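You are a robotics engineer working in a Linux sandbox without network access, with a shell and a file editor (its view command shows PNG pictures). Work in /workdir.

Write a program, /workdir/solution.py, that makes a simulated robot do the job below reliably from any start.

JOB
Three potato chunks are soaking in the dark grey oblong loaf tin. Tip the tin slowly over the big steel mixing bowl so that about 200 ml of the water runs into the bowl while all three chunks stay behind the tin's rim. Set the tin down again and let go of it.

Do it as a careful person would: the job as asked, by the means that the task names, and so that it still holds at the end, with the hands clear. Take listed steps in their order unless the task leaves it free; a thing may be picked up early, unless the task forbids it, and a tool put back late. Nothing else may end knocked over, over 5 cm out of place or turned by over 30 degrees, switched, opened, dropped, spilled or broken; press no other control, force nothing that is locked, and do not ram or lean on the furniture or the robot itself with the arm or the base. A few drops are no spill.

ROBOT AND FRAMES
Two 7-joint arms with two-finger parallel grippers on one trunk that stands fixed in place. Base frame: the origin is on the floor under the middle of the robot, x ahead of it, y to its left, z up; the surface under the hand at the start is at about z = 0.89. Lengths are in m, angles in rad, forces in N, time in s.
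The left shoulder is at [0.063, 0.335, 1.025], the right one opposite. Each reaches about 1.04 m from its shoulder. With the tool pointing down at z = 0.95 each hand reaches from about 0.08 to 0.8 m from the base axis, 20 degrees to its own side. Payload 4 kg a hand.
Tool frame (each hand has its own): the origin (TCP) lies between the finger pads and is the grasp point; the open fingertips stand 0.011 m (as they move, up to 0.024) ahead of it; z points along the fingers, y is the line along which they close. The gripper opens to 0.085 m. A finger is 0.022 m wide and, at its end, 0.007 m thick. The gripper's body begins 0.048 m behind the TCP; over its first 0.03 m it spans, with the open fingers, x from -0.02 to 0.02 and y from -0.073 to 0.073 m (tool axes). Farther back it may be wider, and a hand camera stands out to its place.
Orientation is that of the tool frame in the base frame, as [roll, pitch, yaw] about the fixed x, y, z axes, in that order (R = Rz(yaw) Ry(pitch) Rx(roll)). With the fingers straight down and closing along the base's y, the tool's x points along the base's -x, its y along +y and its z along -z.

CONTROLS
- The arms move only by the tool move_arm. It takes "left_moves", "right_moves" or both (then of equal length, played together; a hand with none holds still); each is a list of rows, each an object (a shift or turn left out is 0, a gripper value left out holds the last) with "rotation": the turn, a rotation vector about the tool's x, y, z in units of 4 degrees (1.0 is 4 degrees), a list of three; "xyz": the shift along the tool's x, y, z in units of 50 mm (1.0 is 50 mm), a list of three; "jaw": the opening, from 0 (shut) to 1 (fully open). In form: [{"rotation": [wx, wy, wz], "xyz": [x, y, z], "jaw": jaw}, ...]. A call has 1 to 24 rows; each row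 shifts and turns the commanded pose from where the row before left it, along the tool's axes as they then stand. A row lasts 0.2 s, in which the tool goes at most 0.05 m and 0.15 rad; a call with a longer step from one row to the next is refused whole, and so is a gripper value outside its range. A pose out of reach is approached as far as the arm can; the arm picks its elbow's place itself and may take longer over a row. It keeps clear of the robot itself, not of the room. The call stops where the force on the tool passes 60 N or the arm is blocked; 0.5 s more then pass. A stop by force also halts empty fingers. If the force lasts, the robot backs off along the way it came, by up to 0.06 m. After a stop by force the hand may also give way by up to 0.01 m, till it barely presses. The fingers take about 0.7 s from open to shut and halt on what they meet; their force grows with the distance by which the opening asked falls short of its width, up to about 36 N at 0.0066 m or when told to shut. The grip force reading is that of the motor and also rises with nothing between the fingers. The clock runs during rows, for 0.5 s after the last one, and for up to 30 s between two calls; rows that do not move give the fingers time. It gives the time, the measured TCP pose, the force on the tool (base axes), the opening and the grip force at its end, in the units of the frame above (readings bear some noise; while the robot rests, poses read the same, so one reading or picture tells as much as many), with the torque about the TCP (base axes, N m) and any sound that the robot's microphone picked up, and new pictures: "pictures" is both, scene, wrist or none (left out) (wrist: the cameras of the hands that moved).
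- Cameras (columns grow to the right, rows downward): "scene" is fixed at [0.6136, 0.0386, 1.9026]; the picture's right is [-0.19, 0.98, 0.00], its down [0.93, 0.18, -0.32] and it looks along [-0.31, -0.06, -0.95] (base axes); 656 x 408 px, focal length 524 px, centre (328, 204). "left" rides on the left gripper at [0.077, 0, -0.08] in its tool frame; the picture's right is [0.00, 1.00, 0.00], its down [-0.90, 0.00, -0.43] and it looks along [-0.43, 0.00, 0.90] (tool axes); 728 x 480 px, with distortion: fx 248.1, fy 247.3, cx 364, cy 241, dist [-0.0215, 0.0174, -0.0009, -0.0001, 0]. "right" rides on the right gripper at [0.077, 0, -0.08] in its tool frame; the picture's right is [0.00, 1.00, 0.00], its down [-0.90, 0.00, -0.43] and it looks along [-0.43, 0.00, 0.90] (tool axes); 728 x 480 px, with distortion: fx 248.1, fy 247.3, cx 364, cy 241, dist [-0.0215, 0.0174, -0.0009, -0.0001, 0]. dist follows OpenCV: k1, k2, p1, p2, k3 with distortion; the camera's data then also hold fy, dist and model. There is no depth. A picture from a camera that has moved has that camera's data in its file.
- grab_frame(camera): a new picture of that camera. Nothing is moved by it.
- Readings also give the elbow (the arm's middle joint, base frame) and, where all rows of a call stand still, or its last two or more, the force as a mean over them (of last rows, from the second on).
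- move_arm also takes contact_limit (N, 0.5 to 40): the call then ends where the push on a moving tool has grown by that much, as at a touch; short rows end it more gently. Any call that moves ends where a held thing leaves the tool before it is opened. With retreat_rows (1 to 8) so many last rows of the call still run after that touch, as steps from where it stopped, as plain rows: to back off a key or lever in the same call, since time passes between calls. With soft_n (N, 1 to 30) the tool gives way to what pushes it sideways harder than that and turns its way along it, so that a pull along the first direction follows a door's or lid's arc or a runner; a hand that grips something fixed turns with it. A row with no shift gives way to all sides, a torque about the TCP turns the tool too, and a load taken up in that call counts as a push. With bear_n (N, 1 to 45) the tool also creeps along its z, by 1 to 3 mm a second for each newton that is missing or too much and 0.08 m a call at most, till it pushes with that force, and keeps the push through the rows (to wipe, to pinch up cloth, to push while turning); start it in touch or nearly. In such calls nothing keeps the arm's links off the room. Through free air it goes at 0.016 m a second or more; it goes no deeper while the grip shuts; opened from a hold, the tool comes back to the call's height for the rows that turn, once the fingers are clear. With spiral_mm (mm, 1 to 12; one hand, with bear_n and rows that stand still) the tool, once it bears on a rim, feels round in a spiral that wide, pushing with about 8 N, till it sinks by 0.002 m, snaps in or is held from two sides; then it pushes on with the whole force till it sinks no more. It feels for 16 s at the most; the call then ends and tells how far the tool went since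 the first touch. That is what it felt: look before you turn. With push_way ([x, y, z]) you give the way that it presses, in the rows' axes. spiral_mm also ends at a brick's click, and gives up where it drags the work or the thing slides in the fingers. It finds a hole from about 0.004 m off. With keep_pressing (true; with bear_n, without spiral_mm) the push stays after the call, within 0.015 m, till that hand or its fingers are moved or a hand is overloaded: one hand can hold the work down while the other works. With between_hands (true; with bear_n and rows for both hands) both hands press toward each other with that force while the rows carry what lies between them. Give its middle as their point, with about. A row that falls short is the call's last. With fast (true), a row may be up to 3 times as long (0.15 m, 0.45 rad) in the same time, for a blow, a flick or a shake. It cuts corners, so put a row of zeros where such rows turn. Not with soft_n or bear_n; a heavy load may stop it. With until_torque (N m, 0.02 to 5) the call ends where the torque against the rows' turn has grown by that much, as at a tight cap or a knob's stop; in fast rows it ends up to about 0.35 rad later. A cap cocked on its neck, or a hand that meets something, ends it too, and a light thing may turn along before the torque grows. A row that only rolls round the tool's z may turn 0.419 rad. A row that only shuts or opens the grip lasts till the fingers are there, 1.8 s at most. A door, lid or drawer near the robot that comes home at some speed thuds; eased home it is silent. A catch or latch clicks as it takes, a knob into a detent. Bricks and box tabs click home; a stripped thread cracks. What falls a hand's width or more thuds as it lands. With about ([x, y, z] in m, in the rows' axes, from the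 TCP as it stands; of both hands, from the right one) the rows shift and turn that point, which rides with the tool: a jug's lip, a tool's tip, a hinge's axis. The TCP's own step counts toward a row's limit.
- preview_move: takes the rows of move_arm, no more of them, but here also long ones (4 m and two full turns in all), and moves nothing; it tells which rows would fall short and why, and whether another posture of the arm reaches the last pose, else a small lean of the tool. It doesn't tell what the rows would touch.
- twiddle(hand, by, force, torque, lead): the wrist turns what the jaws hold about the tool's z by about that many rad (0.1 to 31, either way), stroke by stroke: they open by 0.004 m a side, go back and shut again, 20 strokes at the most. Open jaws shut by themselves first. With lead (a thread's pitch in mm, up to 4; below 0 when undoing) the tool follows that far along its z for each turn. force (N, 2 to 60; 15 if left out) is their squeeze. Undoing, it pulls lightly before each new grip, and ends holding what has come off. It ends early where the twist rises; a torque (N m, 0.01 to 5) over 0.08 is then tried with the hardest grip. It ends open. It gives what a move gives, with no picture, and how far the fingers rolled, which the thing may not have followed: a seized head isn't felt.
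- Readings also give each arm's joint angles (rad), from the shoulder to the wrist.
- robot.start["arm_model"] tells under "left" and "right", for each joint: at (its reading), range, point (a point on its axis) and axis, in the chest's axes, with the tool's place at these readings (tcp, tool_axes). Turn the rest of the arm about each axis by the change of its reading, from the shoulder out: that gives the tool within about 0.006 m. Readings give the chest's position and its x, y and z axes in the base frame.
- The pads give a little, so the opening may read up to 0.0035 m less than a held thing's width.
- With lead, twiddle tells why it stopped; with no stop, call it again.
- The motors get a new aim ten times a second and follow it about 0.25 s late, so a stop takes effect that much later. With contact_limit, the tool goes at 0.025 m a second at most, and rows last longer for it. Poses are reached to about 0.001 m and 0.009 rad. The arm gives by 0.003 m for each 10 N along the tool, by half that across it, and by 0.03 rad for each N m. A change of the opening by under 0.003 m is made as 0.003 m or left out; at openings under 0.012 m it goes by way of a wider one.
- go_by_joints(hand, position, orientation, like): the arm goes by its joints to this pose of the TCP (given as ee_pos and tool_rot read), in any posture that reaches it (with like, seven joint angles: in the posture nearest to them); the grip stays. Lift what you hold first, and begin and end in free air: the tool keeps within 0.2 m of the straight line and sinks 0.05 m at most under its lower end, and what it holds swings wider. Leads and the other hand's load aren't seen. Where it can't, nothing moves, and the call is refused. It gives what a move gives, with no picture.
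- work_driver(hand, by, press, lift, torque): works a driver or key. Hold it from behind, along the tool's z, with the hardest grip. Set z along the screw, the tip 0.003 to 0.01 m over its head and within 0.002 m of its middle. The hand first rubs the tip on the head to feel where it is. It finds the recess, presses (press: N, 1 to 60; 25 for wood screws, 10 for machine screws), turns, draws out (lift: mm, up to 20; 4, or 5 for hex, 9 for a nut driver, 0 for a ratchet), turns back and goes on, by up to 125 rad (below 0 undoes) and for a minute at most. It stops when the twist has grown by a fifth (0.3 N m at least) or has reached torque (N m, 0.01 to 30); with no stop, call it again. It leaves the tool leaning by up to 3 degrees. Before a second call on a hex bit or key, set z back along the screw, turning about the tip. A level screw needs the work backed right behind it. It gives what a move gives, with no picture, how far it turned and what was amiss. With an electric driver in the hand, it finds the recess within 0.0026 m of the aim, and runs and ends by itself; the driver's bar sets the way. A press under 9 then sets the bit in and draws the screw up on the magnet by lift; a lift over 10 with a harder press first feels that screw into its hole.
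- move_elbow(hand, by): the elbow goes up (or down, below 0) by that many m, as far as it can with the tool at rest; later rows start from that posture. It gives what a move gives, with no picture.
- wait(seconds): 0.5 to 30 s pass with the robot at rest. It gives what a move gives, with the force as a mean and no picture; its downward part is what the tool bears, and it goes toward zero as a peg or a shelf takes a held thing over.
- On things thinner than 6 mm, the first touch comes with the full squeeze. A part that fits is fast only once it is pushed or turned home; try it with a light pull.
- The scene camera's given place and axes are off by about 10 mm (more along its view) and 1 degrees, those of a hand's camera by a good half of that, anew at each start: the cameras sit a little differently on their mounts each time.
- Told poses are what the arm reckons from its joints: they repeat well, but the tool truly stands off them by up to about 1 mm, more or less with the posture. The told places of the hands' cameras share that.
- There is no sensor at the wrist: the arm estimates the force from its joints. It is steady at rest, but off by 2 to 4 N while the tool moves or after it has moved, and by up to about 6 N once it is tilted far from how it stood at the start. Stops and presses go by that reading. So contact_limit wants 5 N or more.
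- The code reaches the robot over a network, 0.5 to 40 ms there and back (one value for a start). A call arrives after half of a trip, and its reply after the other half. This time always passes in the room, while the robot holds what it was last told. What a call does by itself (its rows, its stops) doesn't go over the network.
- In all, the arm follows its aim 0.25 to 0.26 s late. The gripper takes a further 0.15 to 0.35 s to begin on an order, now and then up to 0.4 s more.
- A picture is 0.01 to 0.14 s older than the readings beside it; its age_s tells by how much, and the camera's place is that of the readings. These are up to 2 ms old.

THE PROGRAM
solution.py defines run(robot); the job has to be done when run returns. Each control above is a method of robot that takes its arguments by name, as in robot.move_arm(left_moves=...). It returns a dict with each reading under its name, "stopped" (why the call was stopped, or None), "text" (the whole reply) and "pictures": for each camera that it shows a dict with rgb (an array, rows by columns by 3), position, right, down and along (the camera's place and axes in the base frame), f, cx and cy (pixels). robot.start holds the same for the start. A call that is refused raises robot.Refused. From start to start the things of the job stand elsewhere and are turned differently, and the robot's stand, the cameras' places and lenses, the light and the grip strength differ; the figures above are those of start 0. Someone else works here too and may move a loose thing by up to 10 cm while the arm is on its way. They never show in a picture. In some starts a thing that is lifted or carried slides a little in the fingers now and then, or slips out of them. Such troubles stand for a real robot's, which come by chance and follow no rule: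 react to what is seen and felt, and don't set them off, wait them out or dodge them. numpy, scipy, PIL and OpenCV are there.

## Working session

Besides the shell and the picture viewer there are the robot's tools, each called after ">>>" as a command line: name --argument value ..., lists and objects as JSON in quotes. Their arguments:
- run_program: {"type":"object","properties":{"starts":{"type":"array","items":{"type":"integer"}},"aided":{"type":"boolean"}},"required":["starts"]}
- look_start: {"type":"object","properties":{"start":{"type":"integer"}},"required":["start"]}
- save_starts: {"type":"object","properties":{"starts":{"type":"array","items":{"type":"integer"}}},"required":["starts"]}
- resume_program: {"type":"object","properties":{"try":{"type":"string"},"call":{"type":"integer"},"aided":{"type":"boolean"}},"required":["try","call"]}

Start 0 reads:
clock: 0.0
left_ee_pos: [0.3297, 0.1804, 1.2262]
left_tool_rot: [-3.142, 0.0, 3.14]
left_force: [0.0, 0.0, 0.0]
left_moment: [0.0, 0.0, 0.0]
left_width: 0.0851
left_grasp_force: 0.0
left_joint angles: [0.548, 0.016, 0.047, 1.264, 0.0, 1.862, 2.642]
left_elbow: [0.069, 0.331, 1.4448]
right_ee_pos: [0.351, -0.1358, 1.226]
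right_tool_rot: [-3.141, 0.0, 3.142]
right_force: [0.0, 0.0, 0.0]
right_moment: [0.0, 0.0, 0.0]
right_width: 0.0851
right_grasp_force: 0.0
right_joint angles: [0.548, 0.119, -0.045, 1.152, 0.005, 1.869, 2.552]
right_elbow: [0.105, -0.309, 1.443]
chest position: [-0.0, 0.0001, 1.0249]
chest axes: [[1.0, -0.0004, 0.0], [0.0004, 1.0, 0.0], [0.0, 0.0, 1.0]]
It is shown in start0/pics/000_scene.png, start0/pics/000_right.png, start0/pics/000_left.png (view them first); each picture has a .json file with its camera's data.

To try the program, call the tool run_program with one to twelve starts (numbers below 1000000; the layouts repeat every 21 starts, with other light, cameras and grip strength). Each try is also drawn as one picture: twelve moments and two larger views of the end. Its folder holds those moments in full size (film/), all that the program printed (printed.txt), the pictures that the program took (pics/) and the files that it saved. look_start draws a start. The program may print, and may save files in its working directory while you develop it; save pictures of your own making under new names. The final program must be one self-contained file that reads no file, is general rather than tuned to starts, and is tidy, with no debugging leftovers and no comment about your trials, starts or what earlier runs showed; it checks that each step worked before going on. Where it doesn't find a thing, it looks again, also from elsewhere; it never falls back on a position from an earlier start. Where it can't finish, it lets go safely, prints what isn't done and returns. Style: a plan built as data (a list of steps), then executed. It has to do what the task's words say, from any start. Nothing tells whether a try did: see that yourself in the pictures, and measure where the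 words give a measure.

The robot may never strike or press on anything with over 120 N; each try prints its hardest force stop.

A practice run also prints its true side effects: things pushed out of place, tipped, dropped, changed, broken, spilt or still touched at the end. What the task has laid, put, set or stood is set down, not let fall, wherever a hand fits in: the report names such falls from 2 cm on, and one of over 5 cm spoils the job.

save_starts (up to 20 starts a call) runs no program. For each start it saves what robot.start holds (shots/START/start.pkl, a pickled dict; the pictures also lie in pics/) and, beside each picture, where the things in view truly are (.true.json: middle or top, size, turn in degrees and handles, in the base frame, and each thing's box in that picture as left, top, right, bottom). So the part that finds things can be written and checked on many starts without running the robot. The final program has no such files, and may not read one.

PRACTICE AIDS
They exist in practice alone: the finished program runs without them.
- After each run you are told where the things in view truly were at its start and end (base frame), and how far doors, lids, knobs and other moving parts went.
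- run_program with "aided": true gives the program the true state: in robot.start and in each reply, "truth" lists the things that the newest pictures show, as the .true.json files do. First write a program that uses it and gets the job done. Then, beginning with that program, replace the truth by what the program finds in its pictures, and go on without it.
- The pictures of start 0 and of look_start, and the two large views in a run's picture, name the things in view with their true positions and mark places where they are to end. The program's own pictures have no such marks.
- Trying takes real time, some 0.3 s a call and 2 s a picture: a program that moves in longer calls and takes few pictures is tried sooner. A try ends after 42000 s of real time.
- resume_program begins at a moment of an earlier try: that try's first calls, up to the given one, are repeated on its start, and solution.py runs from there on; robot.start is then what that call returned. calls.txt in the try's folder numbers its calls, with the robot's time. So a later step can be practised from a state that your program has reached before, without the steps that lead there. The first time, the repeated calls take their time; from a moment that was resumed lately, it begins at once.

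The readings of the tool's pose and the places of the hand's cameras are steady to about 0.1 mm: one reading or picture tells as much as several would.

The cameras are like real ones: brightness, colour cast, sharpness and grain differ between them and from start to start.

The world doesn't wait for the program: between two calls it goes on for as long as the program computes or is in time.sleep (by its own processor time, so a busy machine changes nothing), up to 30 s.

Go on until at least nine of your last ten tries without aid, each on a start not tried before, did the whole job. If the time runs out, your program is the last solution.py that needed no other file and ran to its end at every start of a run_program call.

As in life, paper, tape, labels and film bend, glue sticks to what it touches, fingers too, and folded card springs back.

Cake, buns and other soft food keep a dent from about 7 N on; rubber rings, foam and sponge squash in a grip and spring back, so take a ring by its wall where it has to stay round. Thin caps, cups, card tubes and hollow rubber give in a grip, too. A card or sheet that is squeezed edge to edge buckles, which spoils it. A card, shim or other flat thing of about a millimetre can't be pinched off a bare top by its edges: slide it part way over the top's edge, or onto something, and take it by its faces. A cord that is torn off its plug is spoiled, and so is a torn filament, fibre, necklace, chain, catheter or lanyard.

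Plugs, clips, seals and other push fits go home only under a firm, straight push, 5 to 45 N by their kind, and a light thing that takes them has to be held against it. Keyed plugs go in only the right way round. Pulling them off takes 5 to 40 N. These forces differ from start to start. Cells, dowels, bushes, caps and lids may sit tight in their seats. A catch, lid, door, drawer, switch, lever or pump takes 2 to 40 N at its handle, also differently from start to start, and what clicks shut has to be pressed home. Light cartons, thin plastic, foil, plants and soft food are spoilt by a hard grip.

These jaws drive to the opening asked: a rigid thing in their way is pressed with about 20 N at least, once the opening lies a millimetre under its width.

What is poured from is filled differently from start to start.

View /workdir/start0/pics/000_scene.png

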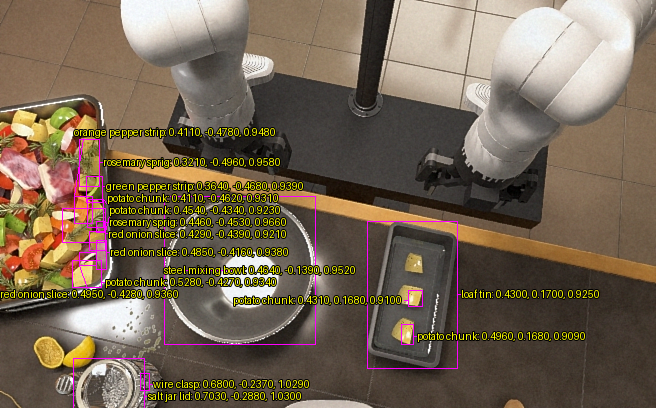

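View /workdir/start0/pics/000_right.png

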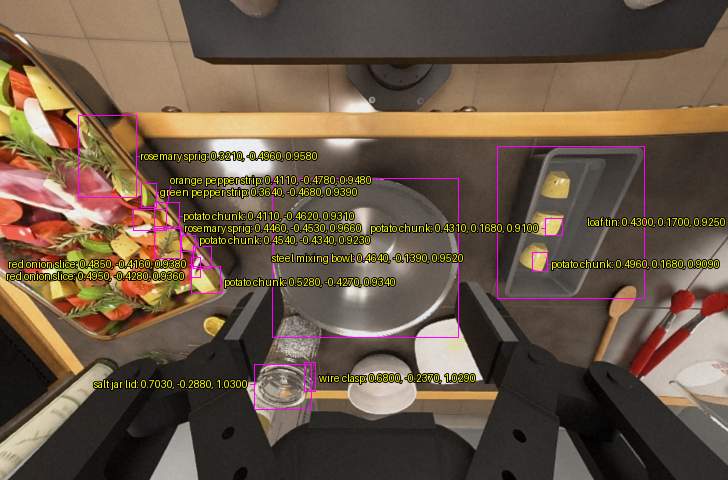

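View /workdir/start0/pics/000_left.png

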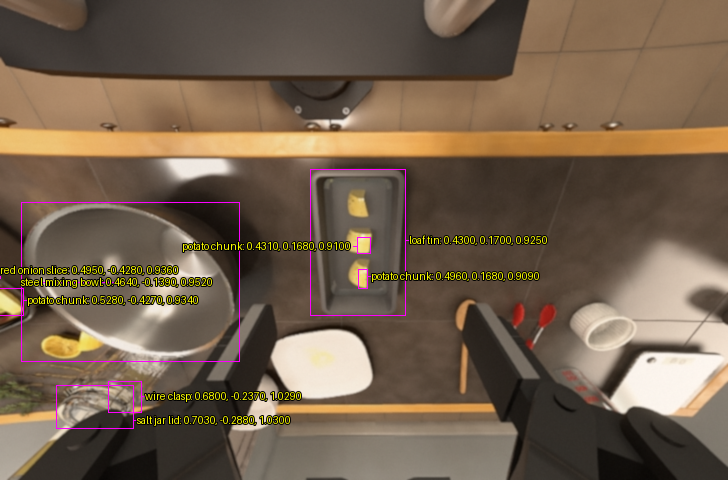

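```bash
cd /workdir; ls -laR . | head -50; for f in start0/pics/*.json; do echo $f; cat $f; echo; done; python3 --version; nproc; python3 -c "import cv2, scipy, numpy; print(cv2.__version__, scipy.__version__, numpy.__version__)"; pip list 2>/dev/null
```

```text
.:
total 16
drwxr-xr-x  4 agent agent 4096 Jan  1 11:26 .
drwxr-xr-x 22 root  root  4096 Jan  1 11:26 ..
drwxr-xr-x  2 agent agent 4096 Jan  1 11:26 pics
drwxr-xr-x  3 agent agent 4096 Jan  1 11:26 start0

./pics:
total 8
drwxr-xr-x 2 agent agent 4096 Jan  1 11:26 .
drwxr-xr-x 4 agent agent 4096 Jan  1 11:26 ..

./start0:
total 12
drwxr-xr-x 3 agent agent 4096 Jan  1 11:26 .
drwxr-xr-x 4 agent agent 4096 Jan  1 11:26 ..
drwxr-xr-x 2 agent agent 4096 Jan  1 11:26 pics

./start0/pics:
total 1388
drwxr-xr-x 2 agent agent   4096 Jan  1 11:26 .
drwxr-xr-x 3 agent agent   4096 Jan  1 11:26 ..
-rw-r--r-- 1 agent agent    274 Jan  1  1970 000_left.json
-rw-r--r-- 1 agent agent 375901 Jan  1  1970 000_left.png
-rw-r--r-- 1 agent agent    276 Jan  1  1970 000_right.json
-rw-r--r-- 1 agent agent 544395 Jan  1  1970 000_right.png
-rw-r--r-- 1 agent agent    198 Jan  1  1970 000_scene.json
-rw-r--r-- 1 agent agent 477275 Jan  1  1970 000_scene.png
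start0/pics/000_left.json
{"position": [0.2532, 0.1802, 1.3064], "right": [0.0028, 1.0, 0.0008], "down": [0.9024, -0.0028, 0.431], "along": [0.431, -0.0005, -0.9024], "f": 248.1, "cx": 364.0, "cy": 241.0, "fy": 247.3, "dist": [-0.0215, 0.0174, -0.0009, -0.0001, 0], "model": "radial", "age_s": 0.028}
start0/pics/000_right.json
{"position": [0.2735, -0.1358, 1.3061], "right": [0.0007, 1.0, 0.0011], "down": [0.9019, -0.0011, 0.4319], "along": [0.4319, 0.0006, -0.9019], "f": 248.1, "cx": 364.0, "cy": 241.0, "fy": 247.3, "dist": [-0.0215, 0.0174, -0.0009, -0.0001, 0], "model": "radial", "age_s": 0.046}
start0/pics/000_scene.json
{"position": [0.6136, 0.0386, 1.9026], "right": [-0.1946, 0.9809, 0.0], "down": [0.9301, 0.1845, -0.3177], "along": [-0.3116, -0.0618, -0.9482], "f": 524.2, "cx": 328.0, "cy": 204.0, "age_s": 0.031}
Python 3.13.15
2
4.12.0 1.16.1 2.3.5
```

>>> save_starts --starts '[0,1,2,3,4,5,6,7,8,9,10,11,12,13]'

```text
shots/0: start.pkl, pics/000_scene.true.json, pics/000_right.true.json, pics/000_left.true.json
shots/1: start.pkl, pics/000_scene.true.json, pics/000_right.true.json, pics/000_left.true.json
shots/2: start.pkl, pics/000_scene.true.json, pics/000_right.true.json, pics/000_left.true.json
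shots/3: start.pkl, pics/000_scene.true.json, pics/000_right.true.json, pics/000_left.true.json
shots/4: start.pkl, pics/000_scene.true.json, pics/000_right.true.json, pics/000_left.true.json
shots/5: start.pkl, pics/000_scene.true.json, pics/000_right.true.json, pics/000_left.true.json
shots/6: start.pkl, pics/000_scene.true.json, pics/000_right.true.json, pics/000_left.true.json
shots/7: start.pkl, pics/000_scene.true.json, pics/000_right.true.json, pics/000_left.true.json
shots/8: start.pkl, pics/000_scene.true.json, pics/000_right.true.json, pics/000_left.true.json
shots/9: start.pkl, pics/000_scene.true.json, pics/000_right.true.json, pics/000_left.true.json
shots/10: start.pkl, pics/000_scene.true.json, pics/000_right.true.json, pics/000_left.true.json
shots/11: start.pkl, pics/000_scene.true.json, pics/000_right.true.json, pics/000_left.true.json
shots/12: start.pkl, pics/000_scene.true.json, pics/000_right.true.json, pics/000_left.true.json
shots/13: start.pkl, pics/000_scene.true.json, pics/000_right.true.json, pics/000_left.true.json
```

```bash
cd /workdir; ls -R shots/0; cat shots/0/pics/000_scene.true.json; echo; python3 -c "
import pickle
s=pickle.load(open('shots/0/start.pkl','rb'))
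for k,v in s.items():
    if k=='pictures':
        for c,p in v.items(): print(c,{kk:(vv if kk!='rgb' else vv.shape) for kk,vv in p.items()})
    else: print(k,repr(v))
"
```

```text
shots/0:
pics
start.pkl

shots/0/pics:
000_left.json
000_left.png
000_left.true.json
000_right.json
000_right.png
000_right.true.json
000_scene.json
000_scene.png
000_scene.true.json
{"time_s": 0.0, "things": [{"name": "loaf tin", "centre": [0.43, 0.17, 0.925], "size": [0.25, 0.13, 0.07], "yaw": 180.0, "tilt": 0, "foot_top_z": [0.89, 0.96], "box": [367, 221, 457, 368]}, {"name": "steel mixing bowl", "centre": [0.464, -0.139, 0.952], "size": [0.26, 0.256, 0.125], "yaw": 6.0, "tilt": 0, "foot_top_z": [0.89, 1.015], "box": [164, 196, 315, 344]}, {"name": "potato chunk", "centre": [0.431, 0.168, 0.91], "size": [0.036, 0.045, 0.038], "yaw": 180.0, "tilt": 9, "foot_top_z": [0.888, 0.932], "box": [408, 290, 422, 306]}, {"name": "potato chunk", "centre": [0.496, 0.168, 0.909], "size": [0.041, 0.038, 0.043], "yaw": 180.0, "tilt": 14, "foot_top_z": [0.882, 0.937], "box": [401, 324, 413, 344]}, {"name": "wire clasp", "centre": [0.68, -0.237, 1.029], "handles": [[0.678, -0.234, 1.045]], "moves": "turns", "axis": [-0.91, -0.42, 0.0], "pivot": [0.68, -0.238, 1.003], "now": 0.0, "shut_open": [0.0, 150.0], "box": [140, 373, 149, 390]}, {"name": "rosemary sprig", "centre": [0.446, -0.453, 0.966], "size": [0.109, 0.027, 0.021], "yaw": 134.0, "tilt": 136, "foot_top_z": [0.933, 0.999], "box": [62, 208, 105, 242]}, {"name": "red onion slice", "centre": [0.485, -0.416, 0.938], "size": [0.055, 0.022, 0.016], "yaw": -153.0, "tilt": 38, "foot_top_z": [0.92, 0.957], "box": [96, 240, 106, 269]}, {"name": "salt jar lid", "centre": [0.703, -0.288, 1.03], "handles": [[0.684, -0.247, 1.033]], "moves": "turns", "axis": [0.91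, 0.42, 0.0], "pivot": [0.726, -0.337, 1.023], "now": -0.0, "shut_open": [0.0, 125.0], "box": [73, 358, 144, 408]}, {"name": "red onion slice", "centre": [0.495, -0.428, 0.936], "size": [0.06, 0.023, 0.018], "yaw": 134.0, "tilt": 81, "foot_top_z": [0.907, 0.965], "box": [79, 252, 96, 265]}, {"name": "red onion slice", "centre": [0.429, -0.439, 0.921], "size": [0.052, 0.016, 0.014], "yaw": 9.0, "tilt": 78, "foot_top_z": [0.893, 0.949], "box": [96, 221, 104, 232]}, {"name": "potato chunk", "centre": [0.454, -0.434, 0.923], "size": [0.034, 0.043, 0.038], "yaw": 114.0, "tilt": 39, "foot_top_z": [0.894, 0.952], "box": [89, 231, 105, 250]}, {"name": "green pepper strip", "centre": [0.364, -0.468, 0.939], "size": [0.055, 0.033, 0.02], "yaw": 178.0, "tilt": 85, "foot_top_z": [0.92, 0.957], "box": [86, 176, 102, 202]}, {"name": "potato chunk", "centre": [0.411, -0.462, 0.931], "size": [0.038, 0.04, 0.035], "yaw": -125.0, "tilt": 9, "foot_top_z": [0.909, 0.952], "box": [87, 199, 103, 227]}, {"name": "orange pepper strip", "centre": [0.411, -0.478, 0.948], "size": [0.052, 0.03, 0.015], "yaw": 161.0, "tilt": 142, "foot_top_z": [0.926, 0.97], "box": [74, 196, 92, 223]}, {"name": "potato chunk", "centre": [0.528, -0.427, 0.934], "size": [0.044, 0.045, 0.038], "yaw": -58.0, "tilt": 168, "foot_top_z": [0.91, 0.959], "box": [72, 260, 101, 287]}, {"name": "rosemary sprig", "centre": [0.321, -0.496, 0.958], "size": [0.113, 0.035, 0.018], "yaw": 16.0, "tilt": 19, "foot_top_z": [0.935, 0.981], "box": [79, 139, 99, 186]}]}
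stopped None
text 'clock: 0.0\nleft_ee_pos: [0.3297, 0.1804, 1.2262]\nleft_tool_rot: [-3.142, 0.0, 3.14]\nleft_force: [0.0, 0.0, 0.0]\nleft_moment: [0.0, 0.0, 0.0]\nleft_width: 0.0851\nleft_grasp_force: 0.0\nleft_joint angles: [0.548, 0.016, 0.047, 1.264, 0.0, 1.862, 2.642]\nleft_elbow: [0.069, 0.331, 1.4448]\nright_ee_pos: [0.351, -0.1358, 1.226]\nright_tool_rot: [-3.141, 0.0, 3.142]\nright_force: [0.0, 0.0, 0.0]\nright_moment: [0.0, 0.0, 0.0]\nright_width: 0.0851\nright_grasp_force: 0.0\nright_joint angles: [0.548, 0.119, -0.045, 1.152, 0.005, 1.869, 2.552]\nright_elbow: [0.105, -0.309, 1.443]\nchest position: [-0.0, 0.0001, 1.0249]\nchest axes: [[1.0, -0.0004, 0.0], [0.0004, 1.0, 0.0], [0.0, 0.0, 1.0]]'
clock 0.0
left_ee_pos [0.3297, 0.1804, 1.2262]
left_tool_rot [-3.142, 0.0, 3.14]
left_force [0.0, 0.0, 0.0]
left_moment [0.0, 0.0, 0.0]
left_width 0.0851
left_grasp_force 0.0
left_joint angles [0.548, 0.016, 0.047, 1.264, 0.0, 1.862, 2.642]
left_elbow [0.069, 0.331, 1.4448]
right_ee_pos [0.351, -0.1358, 1.226]
right_tool_rot [-3.141, 0.0, 3.142]
right_force [0.0, 0.0, 0.0]
right_moment [0.0, 0.0, 0.0]
right_width 0.0851
right_grasp_force 0.0
right_joint angles [0.548, 0.119, -0.045, 1.152, 0.005, 1.869, 2.552]
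right_elbow [0.105, -0.309, 1.443]
chest position [-0.0, 0.0001, 1.0249]
chest axes [[1.0, -0.0004, 0.0], [0.0004, 1.0, 0.0], [0.0, 0.0, 1.0]]
scene {'position': array([0.6136, 0.0386, 1.9026]), 'right': array([-0.1946,  0.9809,  0.    ]), 'down': array([ 0.9301,  0.1845, -0.3177]), 'along': array([-0.3116, -0.0618, -0.9482]), 'f': 524.2, 'cx': 328.0, 'cy': 204.0, 'age_s': 0.031, 'rgb': (408, 656, 3)}
right {'position': array([ 0.2735, -0.1358,  1.3061]), 'right': array([7.0e-04, 1.0e+00, 1.1e-03]), 'down': array([ 0.9019, -0.0011,  0.4319]), 'along': array([ 4.319e-01,  6.000e-04, -9.019e-01]), 'f': 248.1, 'cx': 364.0, 'cy': 241.0, 'fy': 247.3, 'dist': array([-0.0215,  0.0174, -0.0009, -0.0001,  0.    ]), 'model': 'radial', 'age_s': 0.046, 'rgb': (480, 728, 3)}
left {'position': array([0.2532, 0.1802, 1.3064]), 'right': array([2.8e-03, 1.0e+00, 8.0e-04]), 'down': array([ 0.9024, -0.0028,  0.431 ]), 'along': array([ 4.310e-01, -5.000e-04, -9.024e-01]), 'f': 248.1, 'cx': 364.0, 'cy': 241.0, 'fy': 247.3, 'dist': array([-0.0215,  0.0174, -0.0009, -0.0001,  0.    ]), 'model': 'radial', 'age_s': 0.028, 'rgb': (480, 728, 3)}
arm_model {'left': {'at': [0.54786, 0.01658, 0.04695, 1.26362, -0.00052, 1.86209, 2.6419], 'range': [[-3.05433, 3.05433], [-2.19911, 2.19911], [-3.05433, 3.05433], [0.03491, 2.53073], [-3.05433, 3.05433], [-2.04204, 2.04204], [-3.05433, 3.05433]], 'point': [[0.06, 0.33, -0.1284], [0.0628, 0.3346, 0.0], [0.0691, 0.3382, 0.2104], [0.069, 0.3308, 0.4207], [0.241, 0.2293, 0.4804], [0.33, 0.1804, 0.5108], [0.3298, 0.1803, 0.3434]], 'axis': [[0.0, 0.0, -1.0], [0.5209, 0.8536, 0.0], [0.0141, -0.0086, 0.9999], [0.4803, 0.8771, 0.0008], [0.8402, -0.4604, 0.2867], [0.4805, 0.877, 0.0002], [-0.0004, 0.0005, -1.0]], 'slides': [False, False, False, False, False, False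, False], 'tcp': [0.3298, 0.1804, 0.2013], 'tool_axes': [[-1.0, 0.0016, 0.0004], [0.0016, 1.0, 0.0005], [-0.0004, 0.0005, -1.0]]}, 'right': {'at': [0.54768, 0.11921, -0.04538, 1.15192, 0.00524, 1.86995, 2.55097], 'range': [[-3.05433, 3.05433], [-2.19911, 2.19911], [-3.05433, 3.05433], [0.03491, 2.53073], [-3.05433, 3.05433], [-2.04204, 2.04204], [-3.05433, 3.05433]], 'point': [[0.06, -0.33, -0.1284], [0.0628, -0.3346, 0.0], [0.0875, -0.327, 0.2089], [0.1053, -0.3087, 0.4178], [0.267, -0.1925, 0.4794], [0.351, -0.1359, 0.5107], [0.3509, -0.1357, 0.3433]], 'axis': [[0.0, 0.0, 1.0], [-0.5207, 0.8537, 0.0], [-0.1015, -0.0619, -0.9929], [-0.5586, 0.8294, 0.0054], [-0.7933, -0.5323, -0.2955], [-0.5573, 0.8303, 0.0004], [-0.0004, -0.0008, 1.0]], 'slides': [False, False, False, False, False, False, False], 'tcp': [0.351, -0.1355, 0.2012], 'tool_axes': [[-1.0, -0.0005, -0.0004], [-0.0005, 1.0, 0.0008], [0.0004, 0.0008, -1.0]]}}
```

```bash
cd /workdir; mkdir -p dev; cat > dev/sheet.py <<'E'
import pickle,numpy as np,cv2,sys
def sheet(ids,cam,name,cols=3):
    ims=[]
    for i in ids:
        s=pickle.load(open(f'shots/{i}/start.pkl','rb'))
        im=s['pictures'][cam]['rgb'][:,:,::-1].copy()
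        cv2.putText(im,str(i),(5,25),0,0.9,(0,255,255),2)
        ims.append(im)
    while len(ims)%cols: ims.append(ims[0]*0)
    cv2.imwrite(name,np.vstack([np.hstack(ims[i:i+cols]) for i in range(0,len(ims),cols)]))
sheet(range(0,9),'scene','dev/s1.png')
sheet(range(9,14),'scene','dev/s2.png')
sheet(range(0,9),'left','dev/l1.png')
sheet(range(0,9),'right','dev/r1.png')
E
python3 dev/sheet.py
```

```text
(no output)
```

View /workdir/dev/s1.png

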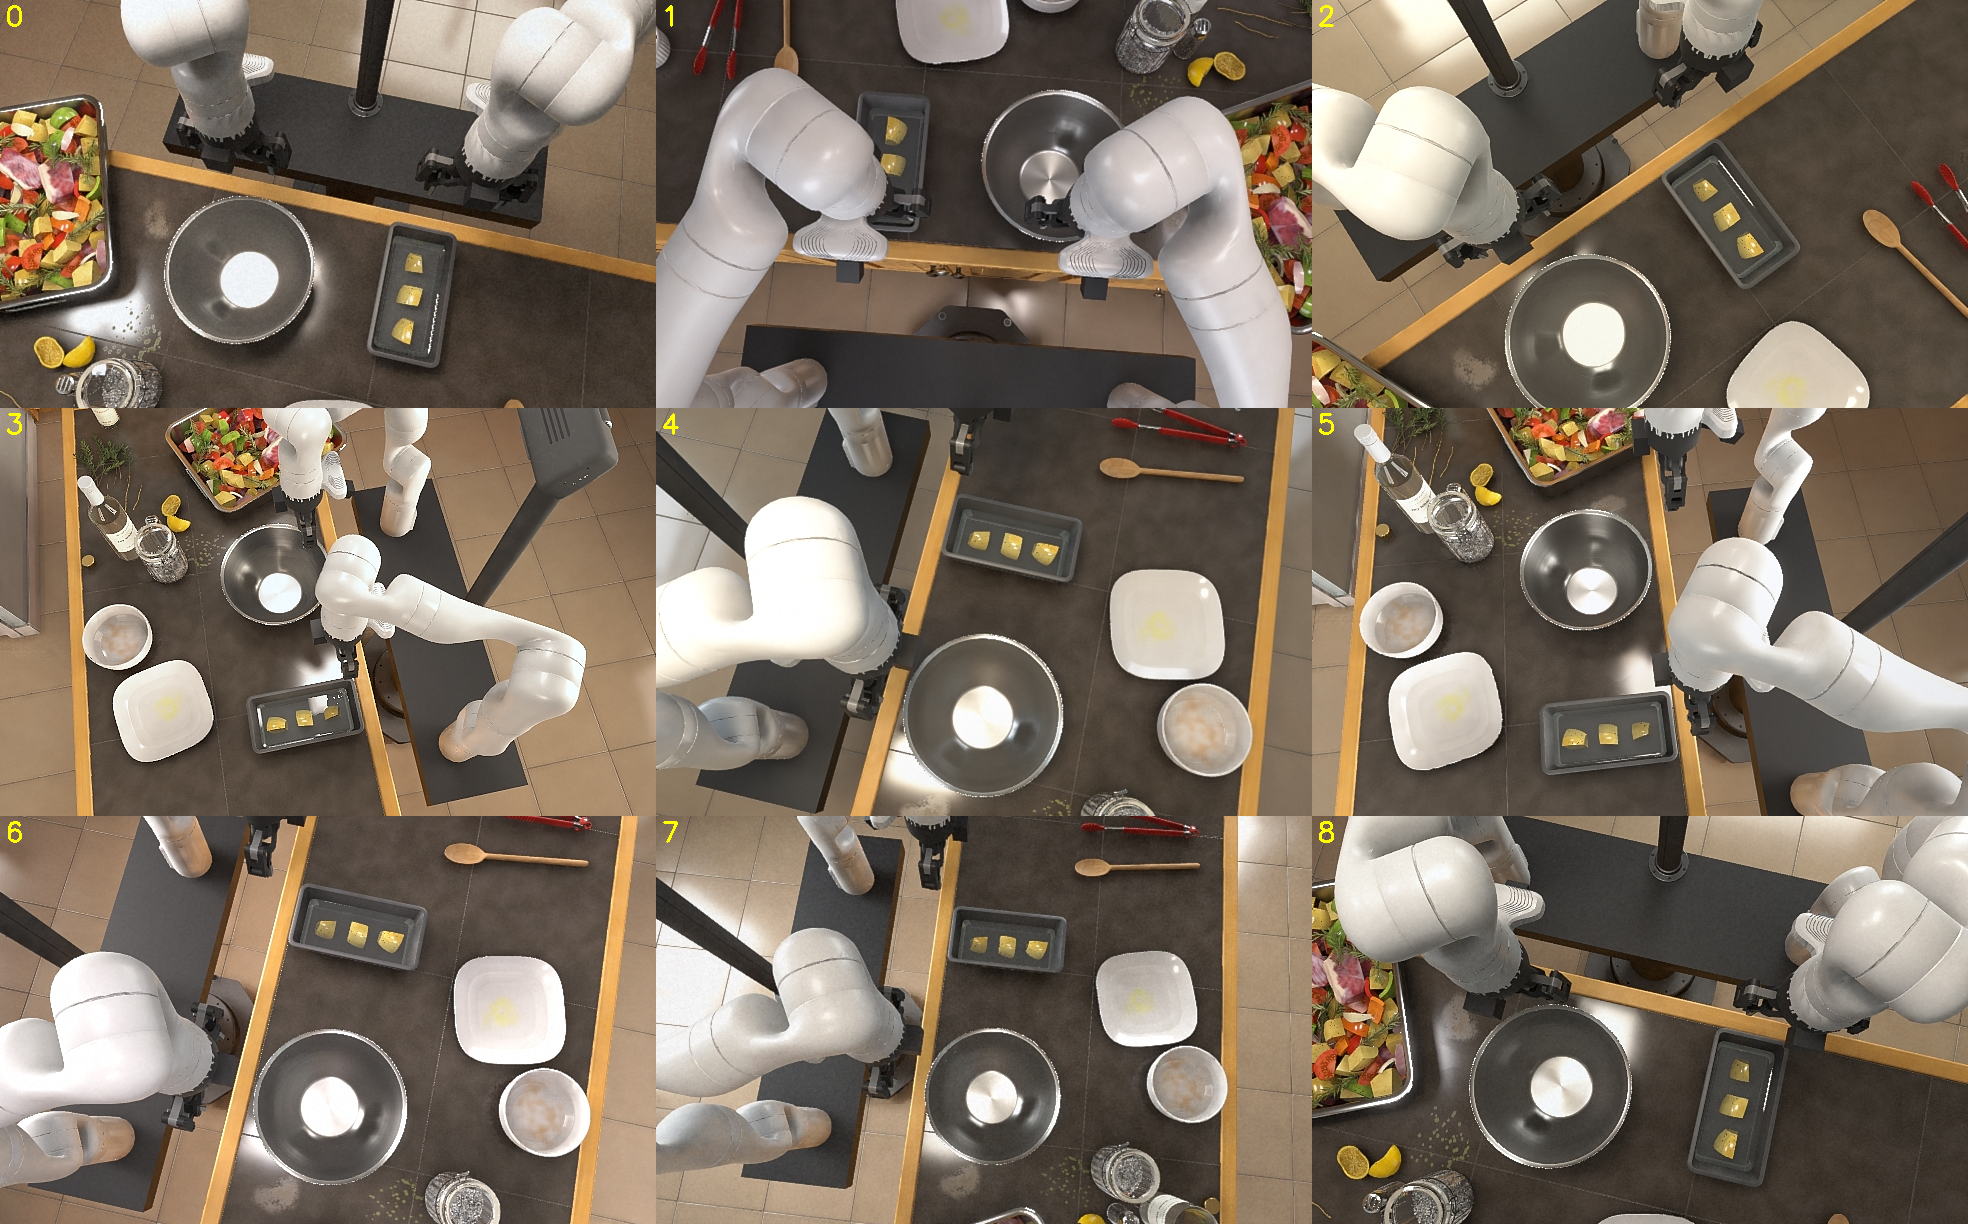

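View /workdir/dev/s2.png

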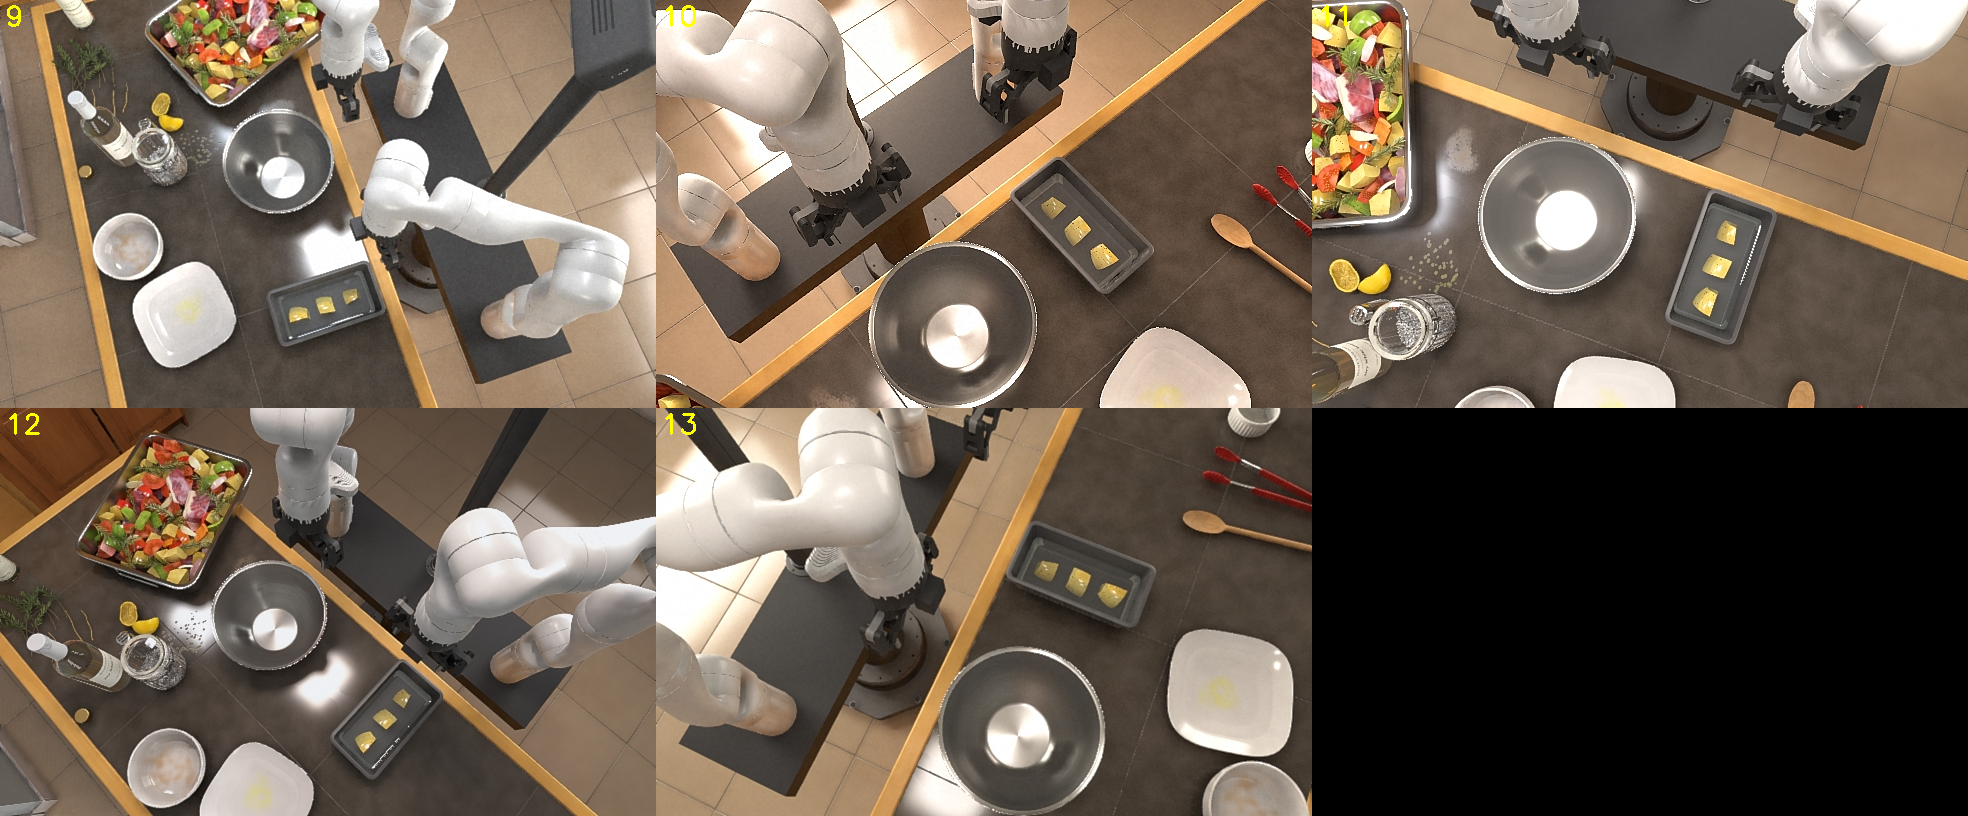

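View /workdir/dev/l1.png

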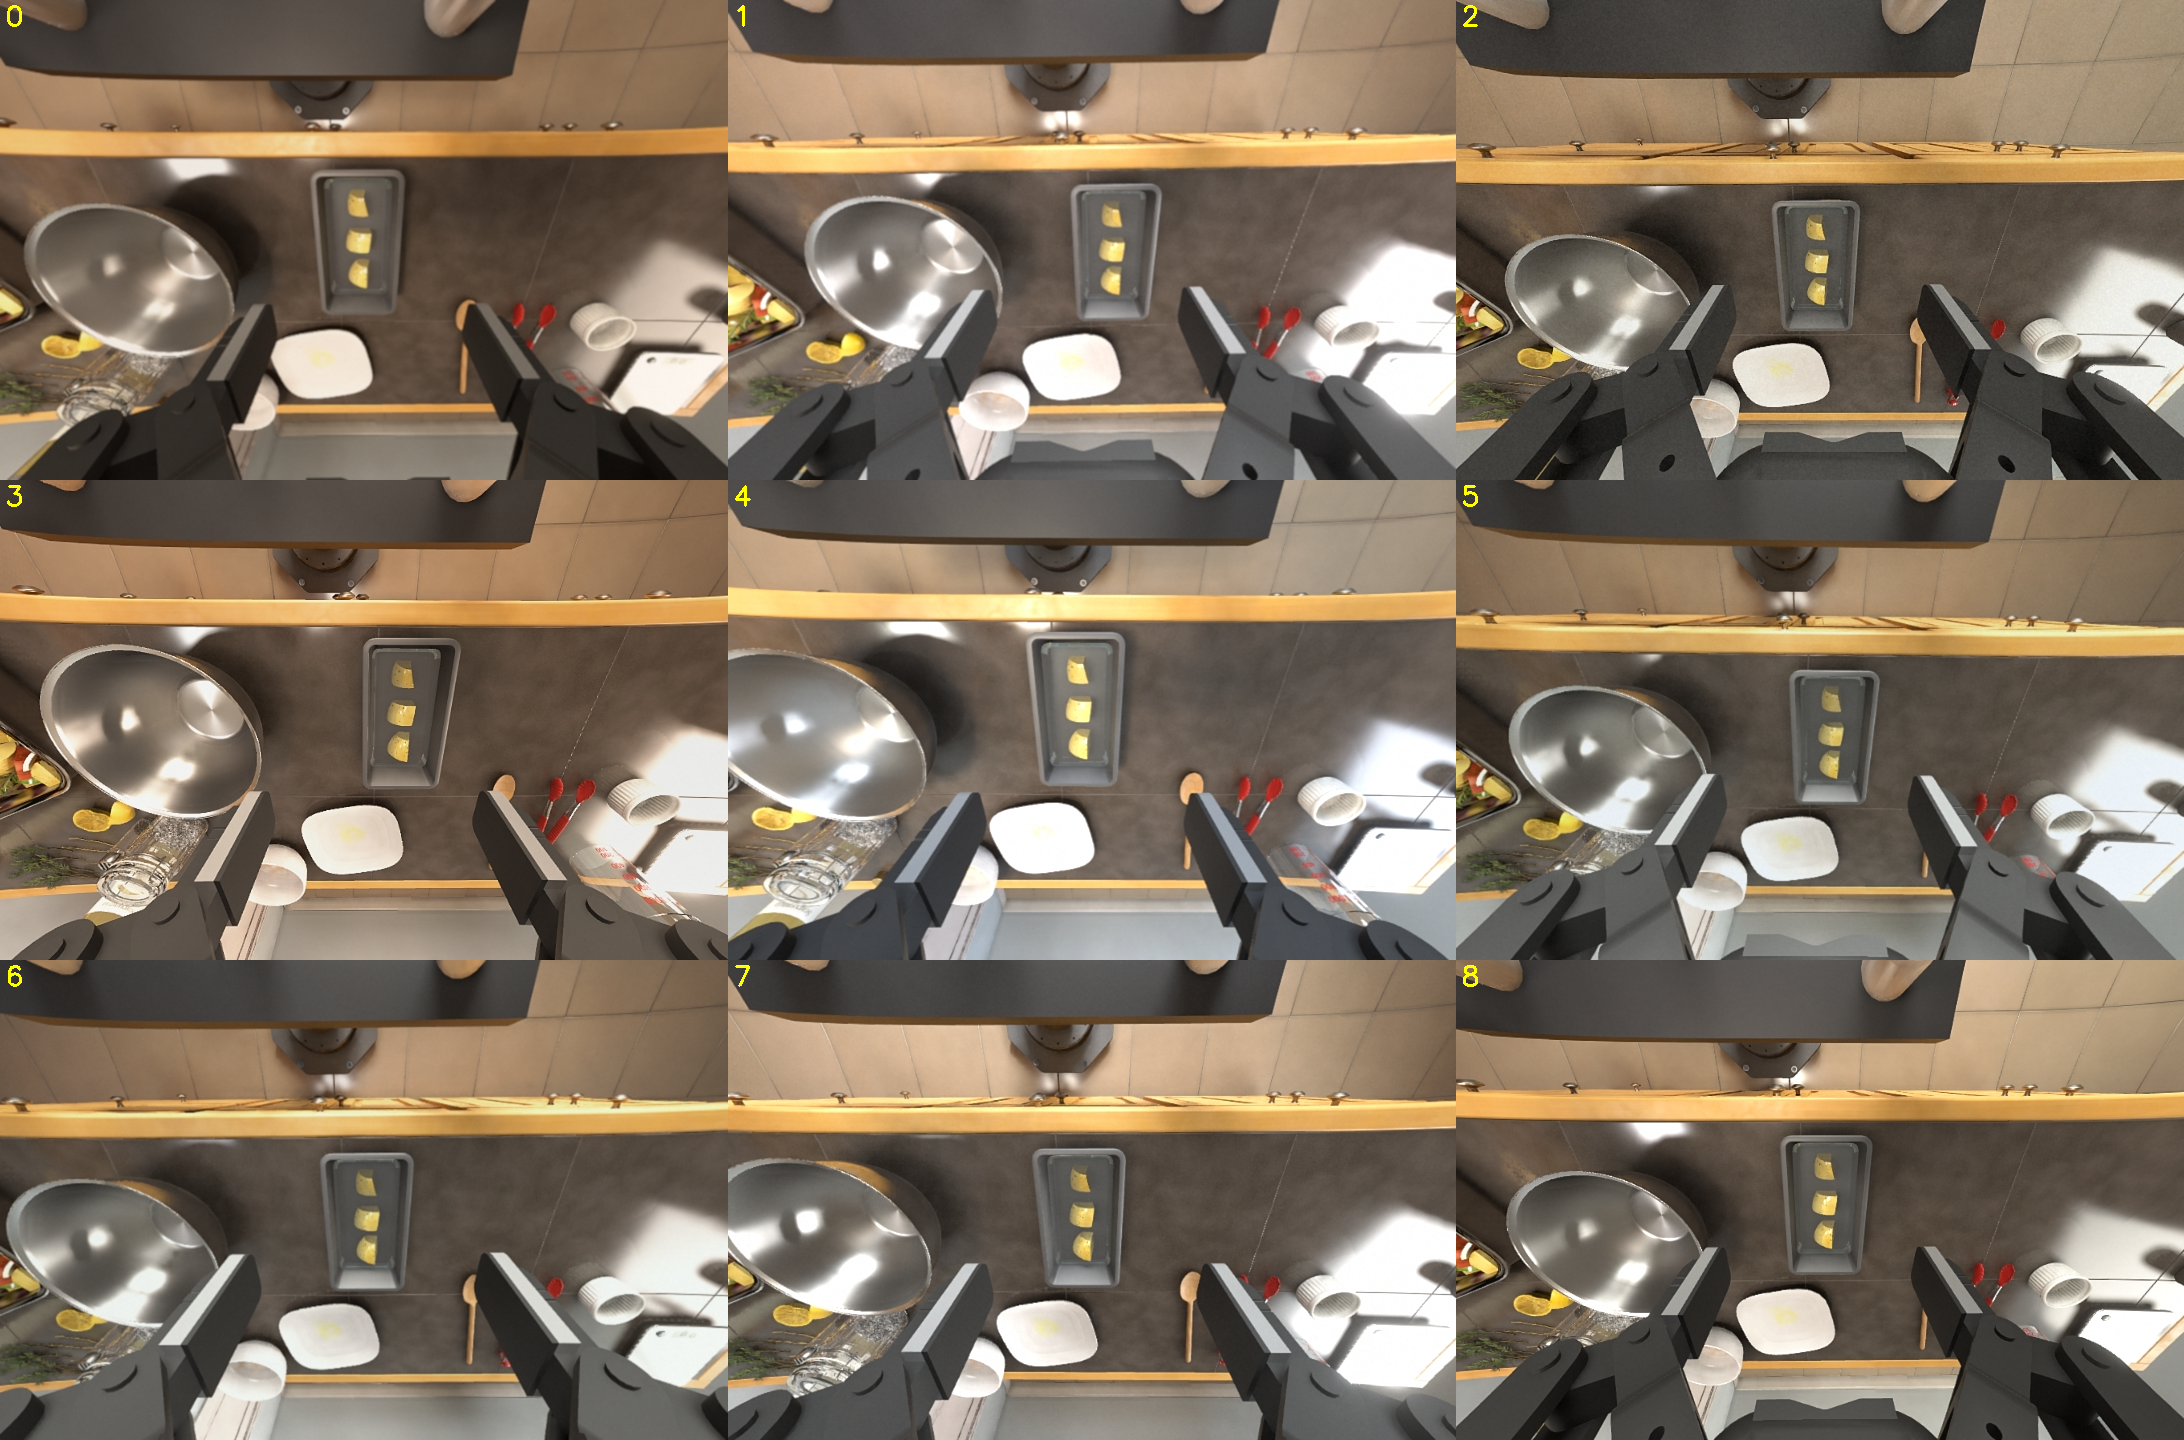

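```bash
cd /workdir; python3 -c "
import json,pickle
for i in range(14):
    d={}
    s=pickle.load(open(f'shots/{i}/start.pkl','rb'))
    for c in ['scene','left','right']:
        for t in json.load(open(f'shots/{i}/pics/000_{c}.true.json'))['things']:
            d[(t['name'],tuple(t.get('centre',[])))]=t
    print(i, s['left_ee_pos'],s['right_ee_pos'],s['chest position'],s['scene']['position'] if 'scene' in s else '')
    for k,t in d.items():
        if k[0] in('loaf tin','steel mixing bowl'): print('   ',k[0],t['centre'],t['size'],t['yaw'],t['foot_top_z'])
    print('    ',sorted(set(k[0] for k in d)))
"
```

```text
0 [0.3297, 0.1804, 1.2262] [0.351, -0.1358, 1.226] [-0.0, 0.0001, 1.0249] 
    loaf tin [0.43, 0.17, 0.925] [0.25, 0.13, 0.07] 180.0 [0.89, 0.96]
    steel mixing bowl [0.464, -0.139, 0.952] [0.26, 0.256, 0.125] 6.0 [0.89, 1.015]
     ['green pepper strip', 'loaf tin', 'orange pepper strip', 'potato chunk', 'red onion slice', 'rosemary sprig', 'salt jar lid', 'steel mixing bowl', 'wire clasp']
1 [0.3524, 0.132, 1.2259] [0.354, -0.1277, 1.2266] [0.0, -0.0, 1.0246] 
    loaf tin [0.48, 0.17, 0.925] [0.25, 0.13, 0.07] 180.0 [0.89, 0.96]
    steel mixing bowl [0.482, -0.125, 0.952] [0.26, 0.256, 0.125] 87.0 [0.89, 1.015]
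     ['loaf tin', 'potato chunk', 'red onion slice', 'rosemary sprig', 'steel mixing bowl', 'wire clasp']
2 [0.3303, 0.1797, 1.2259] [0.3527, -0.1308, 1.2261] [0.0001, 0.0001, 1.0248] 
    loaf tin [0.48, 0.17, 0.925] [0.25, 0.13, 0.07] 180.0 [0.89, 0.96]
    steel mixing bowl [0.513, -0.146, 0.952] [0.26, 0.256, 0.125] -98.0 [0.89, 1.015]
     ['green pepper strip', 'loaf tin', 'potato chunk', 'red onion slice', 'rosemary sprig', 'steel mixing bowl', 'wire clasp']
3 [0.3408, 0.1599, 1.2261] [0.3614, -0.1045, 1.2263] [0.0, -0.0001, 1.0248] 
    loaf tin [0.43, 0.22, 0.925] [0.25, 0.13, 0.07] 180.0 [0.89, 0.96]
    steel mixing bowl [0.435, -0.11, 0.952] [0.26, 0.256, 0.125] 2.0 [0.89, 1.015]
     ['green pepper strip', 'loaf tin', 'orange pepper strip', 'potato chunk', 'red onion slice', 'rosemary sprig', 'salt jar lid', 'steel mixing bowl', 'wire clasp']
4 [0.3499, 0.1385, 1.2259] [0.3195, -0.1987, 1.2613] [-0.0001, 0.0002, 1.0248] 
    loaf tin [0.43, 0.12, 0.925] [0.25, 0.13, 0.07] 180.0 [0.89, 0.96]
    steel mixing bowl [0.449, -0.213, 0.952] [0.26, 0.256, 0.125] 179.0 [0.89, 1.015]
     ['loaf tin', 'potato chunk', 'red onion slice', 'rosemary sprig', 'steel mixing bowl', 'wire clasp']
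5 [0.3458, 0.1481, 1.226] [0.3382, -0.1643, 1.2544] [0.0001, 0.0001, 1.0249] 
    loaf tin [0.48, 0.17, 0.925] [0.25, 0.13, 0.07] 180.0 [0.89, 0.96]
    steel mixing bowl [0.492, -0.144, 0.952] [0.26, 0.256, 0.125] 5.0 [0.89, 1.015]
     ['green pepper strip', 'loaf tin', 'potato chunk', 'red onion slice', 'rosemary sprig', 'steel mixing bowl']
6 [0.3366, 0.168, 1.2262] [0.3339, -0.1724, 1.2609] [0.0, -0.0, 1.0247] 
    loaf tin [0.48, 0.17, 0.925] [0.25, 0.13, 0.07] 180.0 [0.89, 0.96]
    steel mixing bowl [0.498, -0.172, 0.952] [0.26, 0.256, 0.125] -12.0 [0.89, 1.015]
     ['green pepper strip', 'loaf tin', 'potato chunk', 'rosemary sprig', 'steel mixing bowl']
7 [0.3489, 0.1412, 1.2258] [0.3283, -0.1837, 1.2574] [-0.0, 0.0, 1.0248] 
    loaf tin [0.48, 0.12, 0.925] [0.25, 0.13, 0.07] 180.0 [0.89, 0.96]
    steel mixing bowl [0.482, -0.219, 0.952] [0.26, 0.256, 0.125] -65.0 [0.89, 1.015]
     ['loaf tin', 'potato chunk', 'steel mixing bowl']
8 [0.3126, 0.2093, 1.2259] [0.3532, -0.1289, 1.226] [-0.0001, -0.0, 1.0248] 
    loaf tin [0.43, 0.22, 0.925] [0.25, 0.13, 0.07] 180.0 [0.89, 0.96]
    steel mixing bowl [0.467, -0.089, 0.952] [0.26, 0.256, 0.125] -93.0 [0.89, 1.015]
     ['green pepper strip', 'loaf tin', 'orange pepper strip', 'potato chunk', 'red onion slice', 'rosemary sprig', 'salt jar lid', 'steel mixing bowl', 'wire clasp']
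9 [0.3582, 0.1155, 1.2253] [0.3331, -0.1751, 1.2264] [-0.0002, -0.0001, 1.0248] 
    loaf tin [0.48, 0.17, 0.925] [0.25, 0.13, 0.07] 180.0 [0.89, 0.96]
    steel mixing bowl [0.484, -0.172, 0.952] [0.26, 0.256, 0.125] 23.0 [0.89, 1.015]
     ['green pepper strip', 'loaf tin', 'orange pepper strip', 'potato chunk', 'red onion slice', 'red pepper strip', 'rosemary sprig', 'steel mixing bowl']
10 [0.3503, 0.1376, 1.2261] [0.3497, -0.1385, 1.226] [0.0001, -0.0001, 1.0246] 
    loaf tin [0.48, 0.17, 0.925] [0.25, 0.13, 0.07] 180.0 [0.89, 0.96]
    steel mixing bowl [0.484, -0.117, 0.952] [0.26, 0.256, 0.125] -16.0 [0.89, 1.015]
     ['green pepper strip', 'loaf tin', 'potato chunk', 'red onion slice', 'rosemary sprig', 'steel mixing bowl', 'wire clasp']
11 [0.3263, 0.1875, 1.2269] [0.3598, -0.1078, 1.2265] [-0.0001, 0.0001, 1.0248] 
    loaf tin [0.53, 0.22, 0.925] [0.25, 0.13, 0.07] 180.0 [0.89, 0.96]
    steel mixing bowl [0.546, -0.071, 0.952] [0.26, 0.256, 0.125] 18.0 [0.89, 1.015]
     ['green pepper strip', 'loaf tin', 'orange pepper strip', 'potato chunk', 'red onion slice', 'rosemary sprig', 'steel mixing bowl']
12 [0.3551, 0.1255, 1.2264] [0.3494, -0.138, 1.2253] [0.0, 0.0, 1.0248] 
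    loaf tin [0.43, 0.17, 0.925] [0.25, 0.13, 0.07] 180.0 [0.89, 0.96]
    steel mixing bowl [0.452, -0.172, 0.952] [0.26, 0.256, 0.125] -97.0 [0.89, 1.015]
     ['green pepper strip', 'loaf tin', 'orange pepper strip', 'potato chunk', 'red onion slice', 'rosemary sprig', 'salt jar lid', 'steel mixing bowl', 'wire clasp']
13 [0.3409, 0.1589, 1.226] [0.3509, -0.1358, 1.2261] [0.0001, -0.0, 1.0247] 
    loaf tin [0.53, 0.12, 0.925] [0.25, 0.13, 0.07] 180.0 [0.89, 0.96]
    steel mixing bowl [0.538, -0.186, 0.952] [0.26, 0.256, 0.125] -92.0 [0.89, 1.015]
     ['loaf tin', 'potato chunk', 'steel mixing bowl']
```

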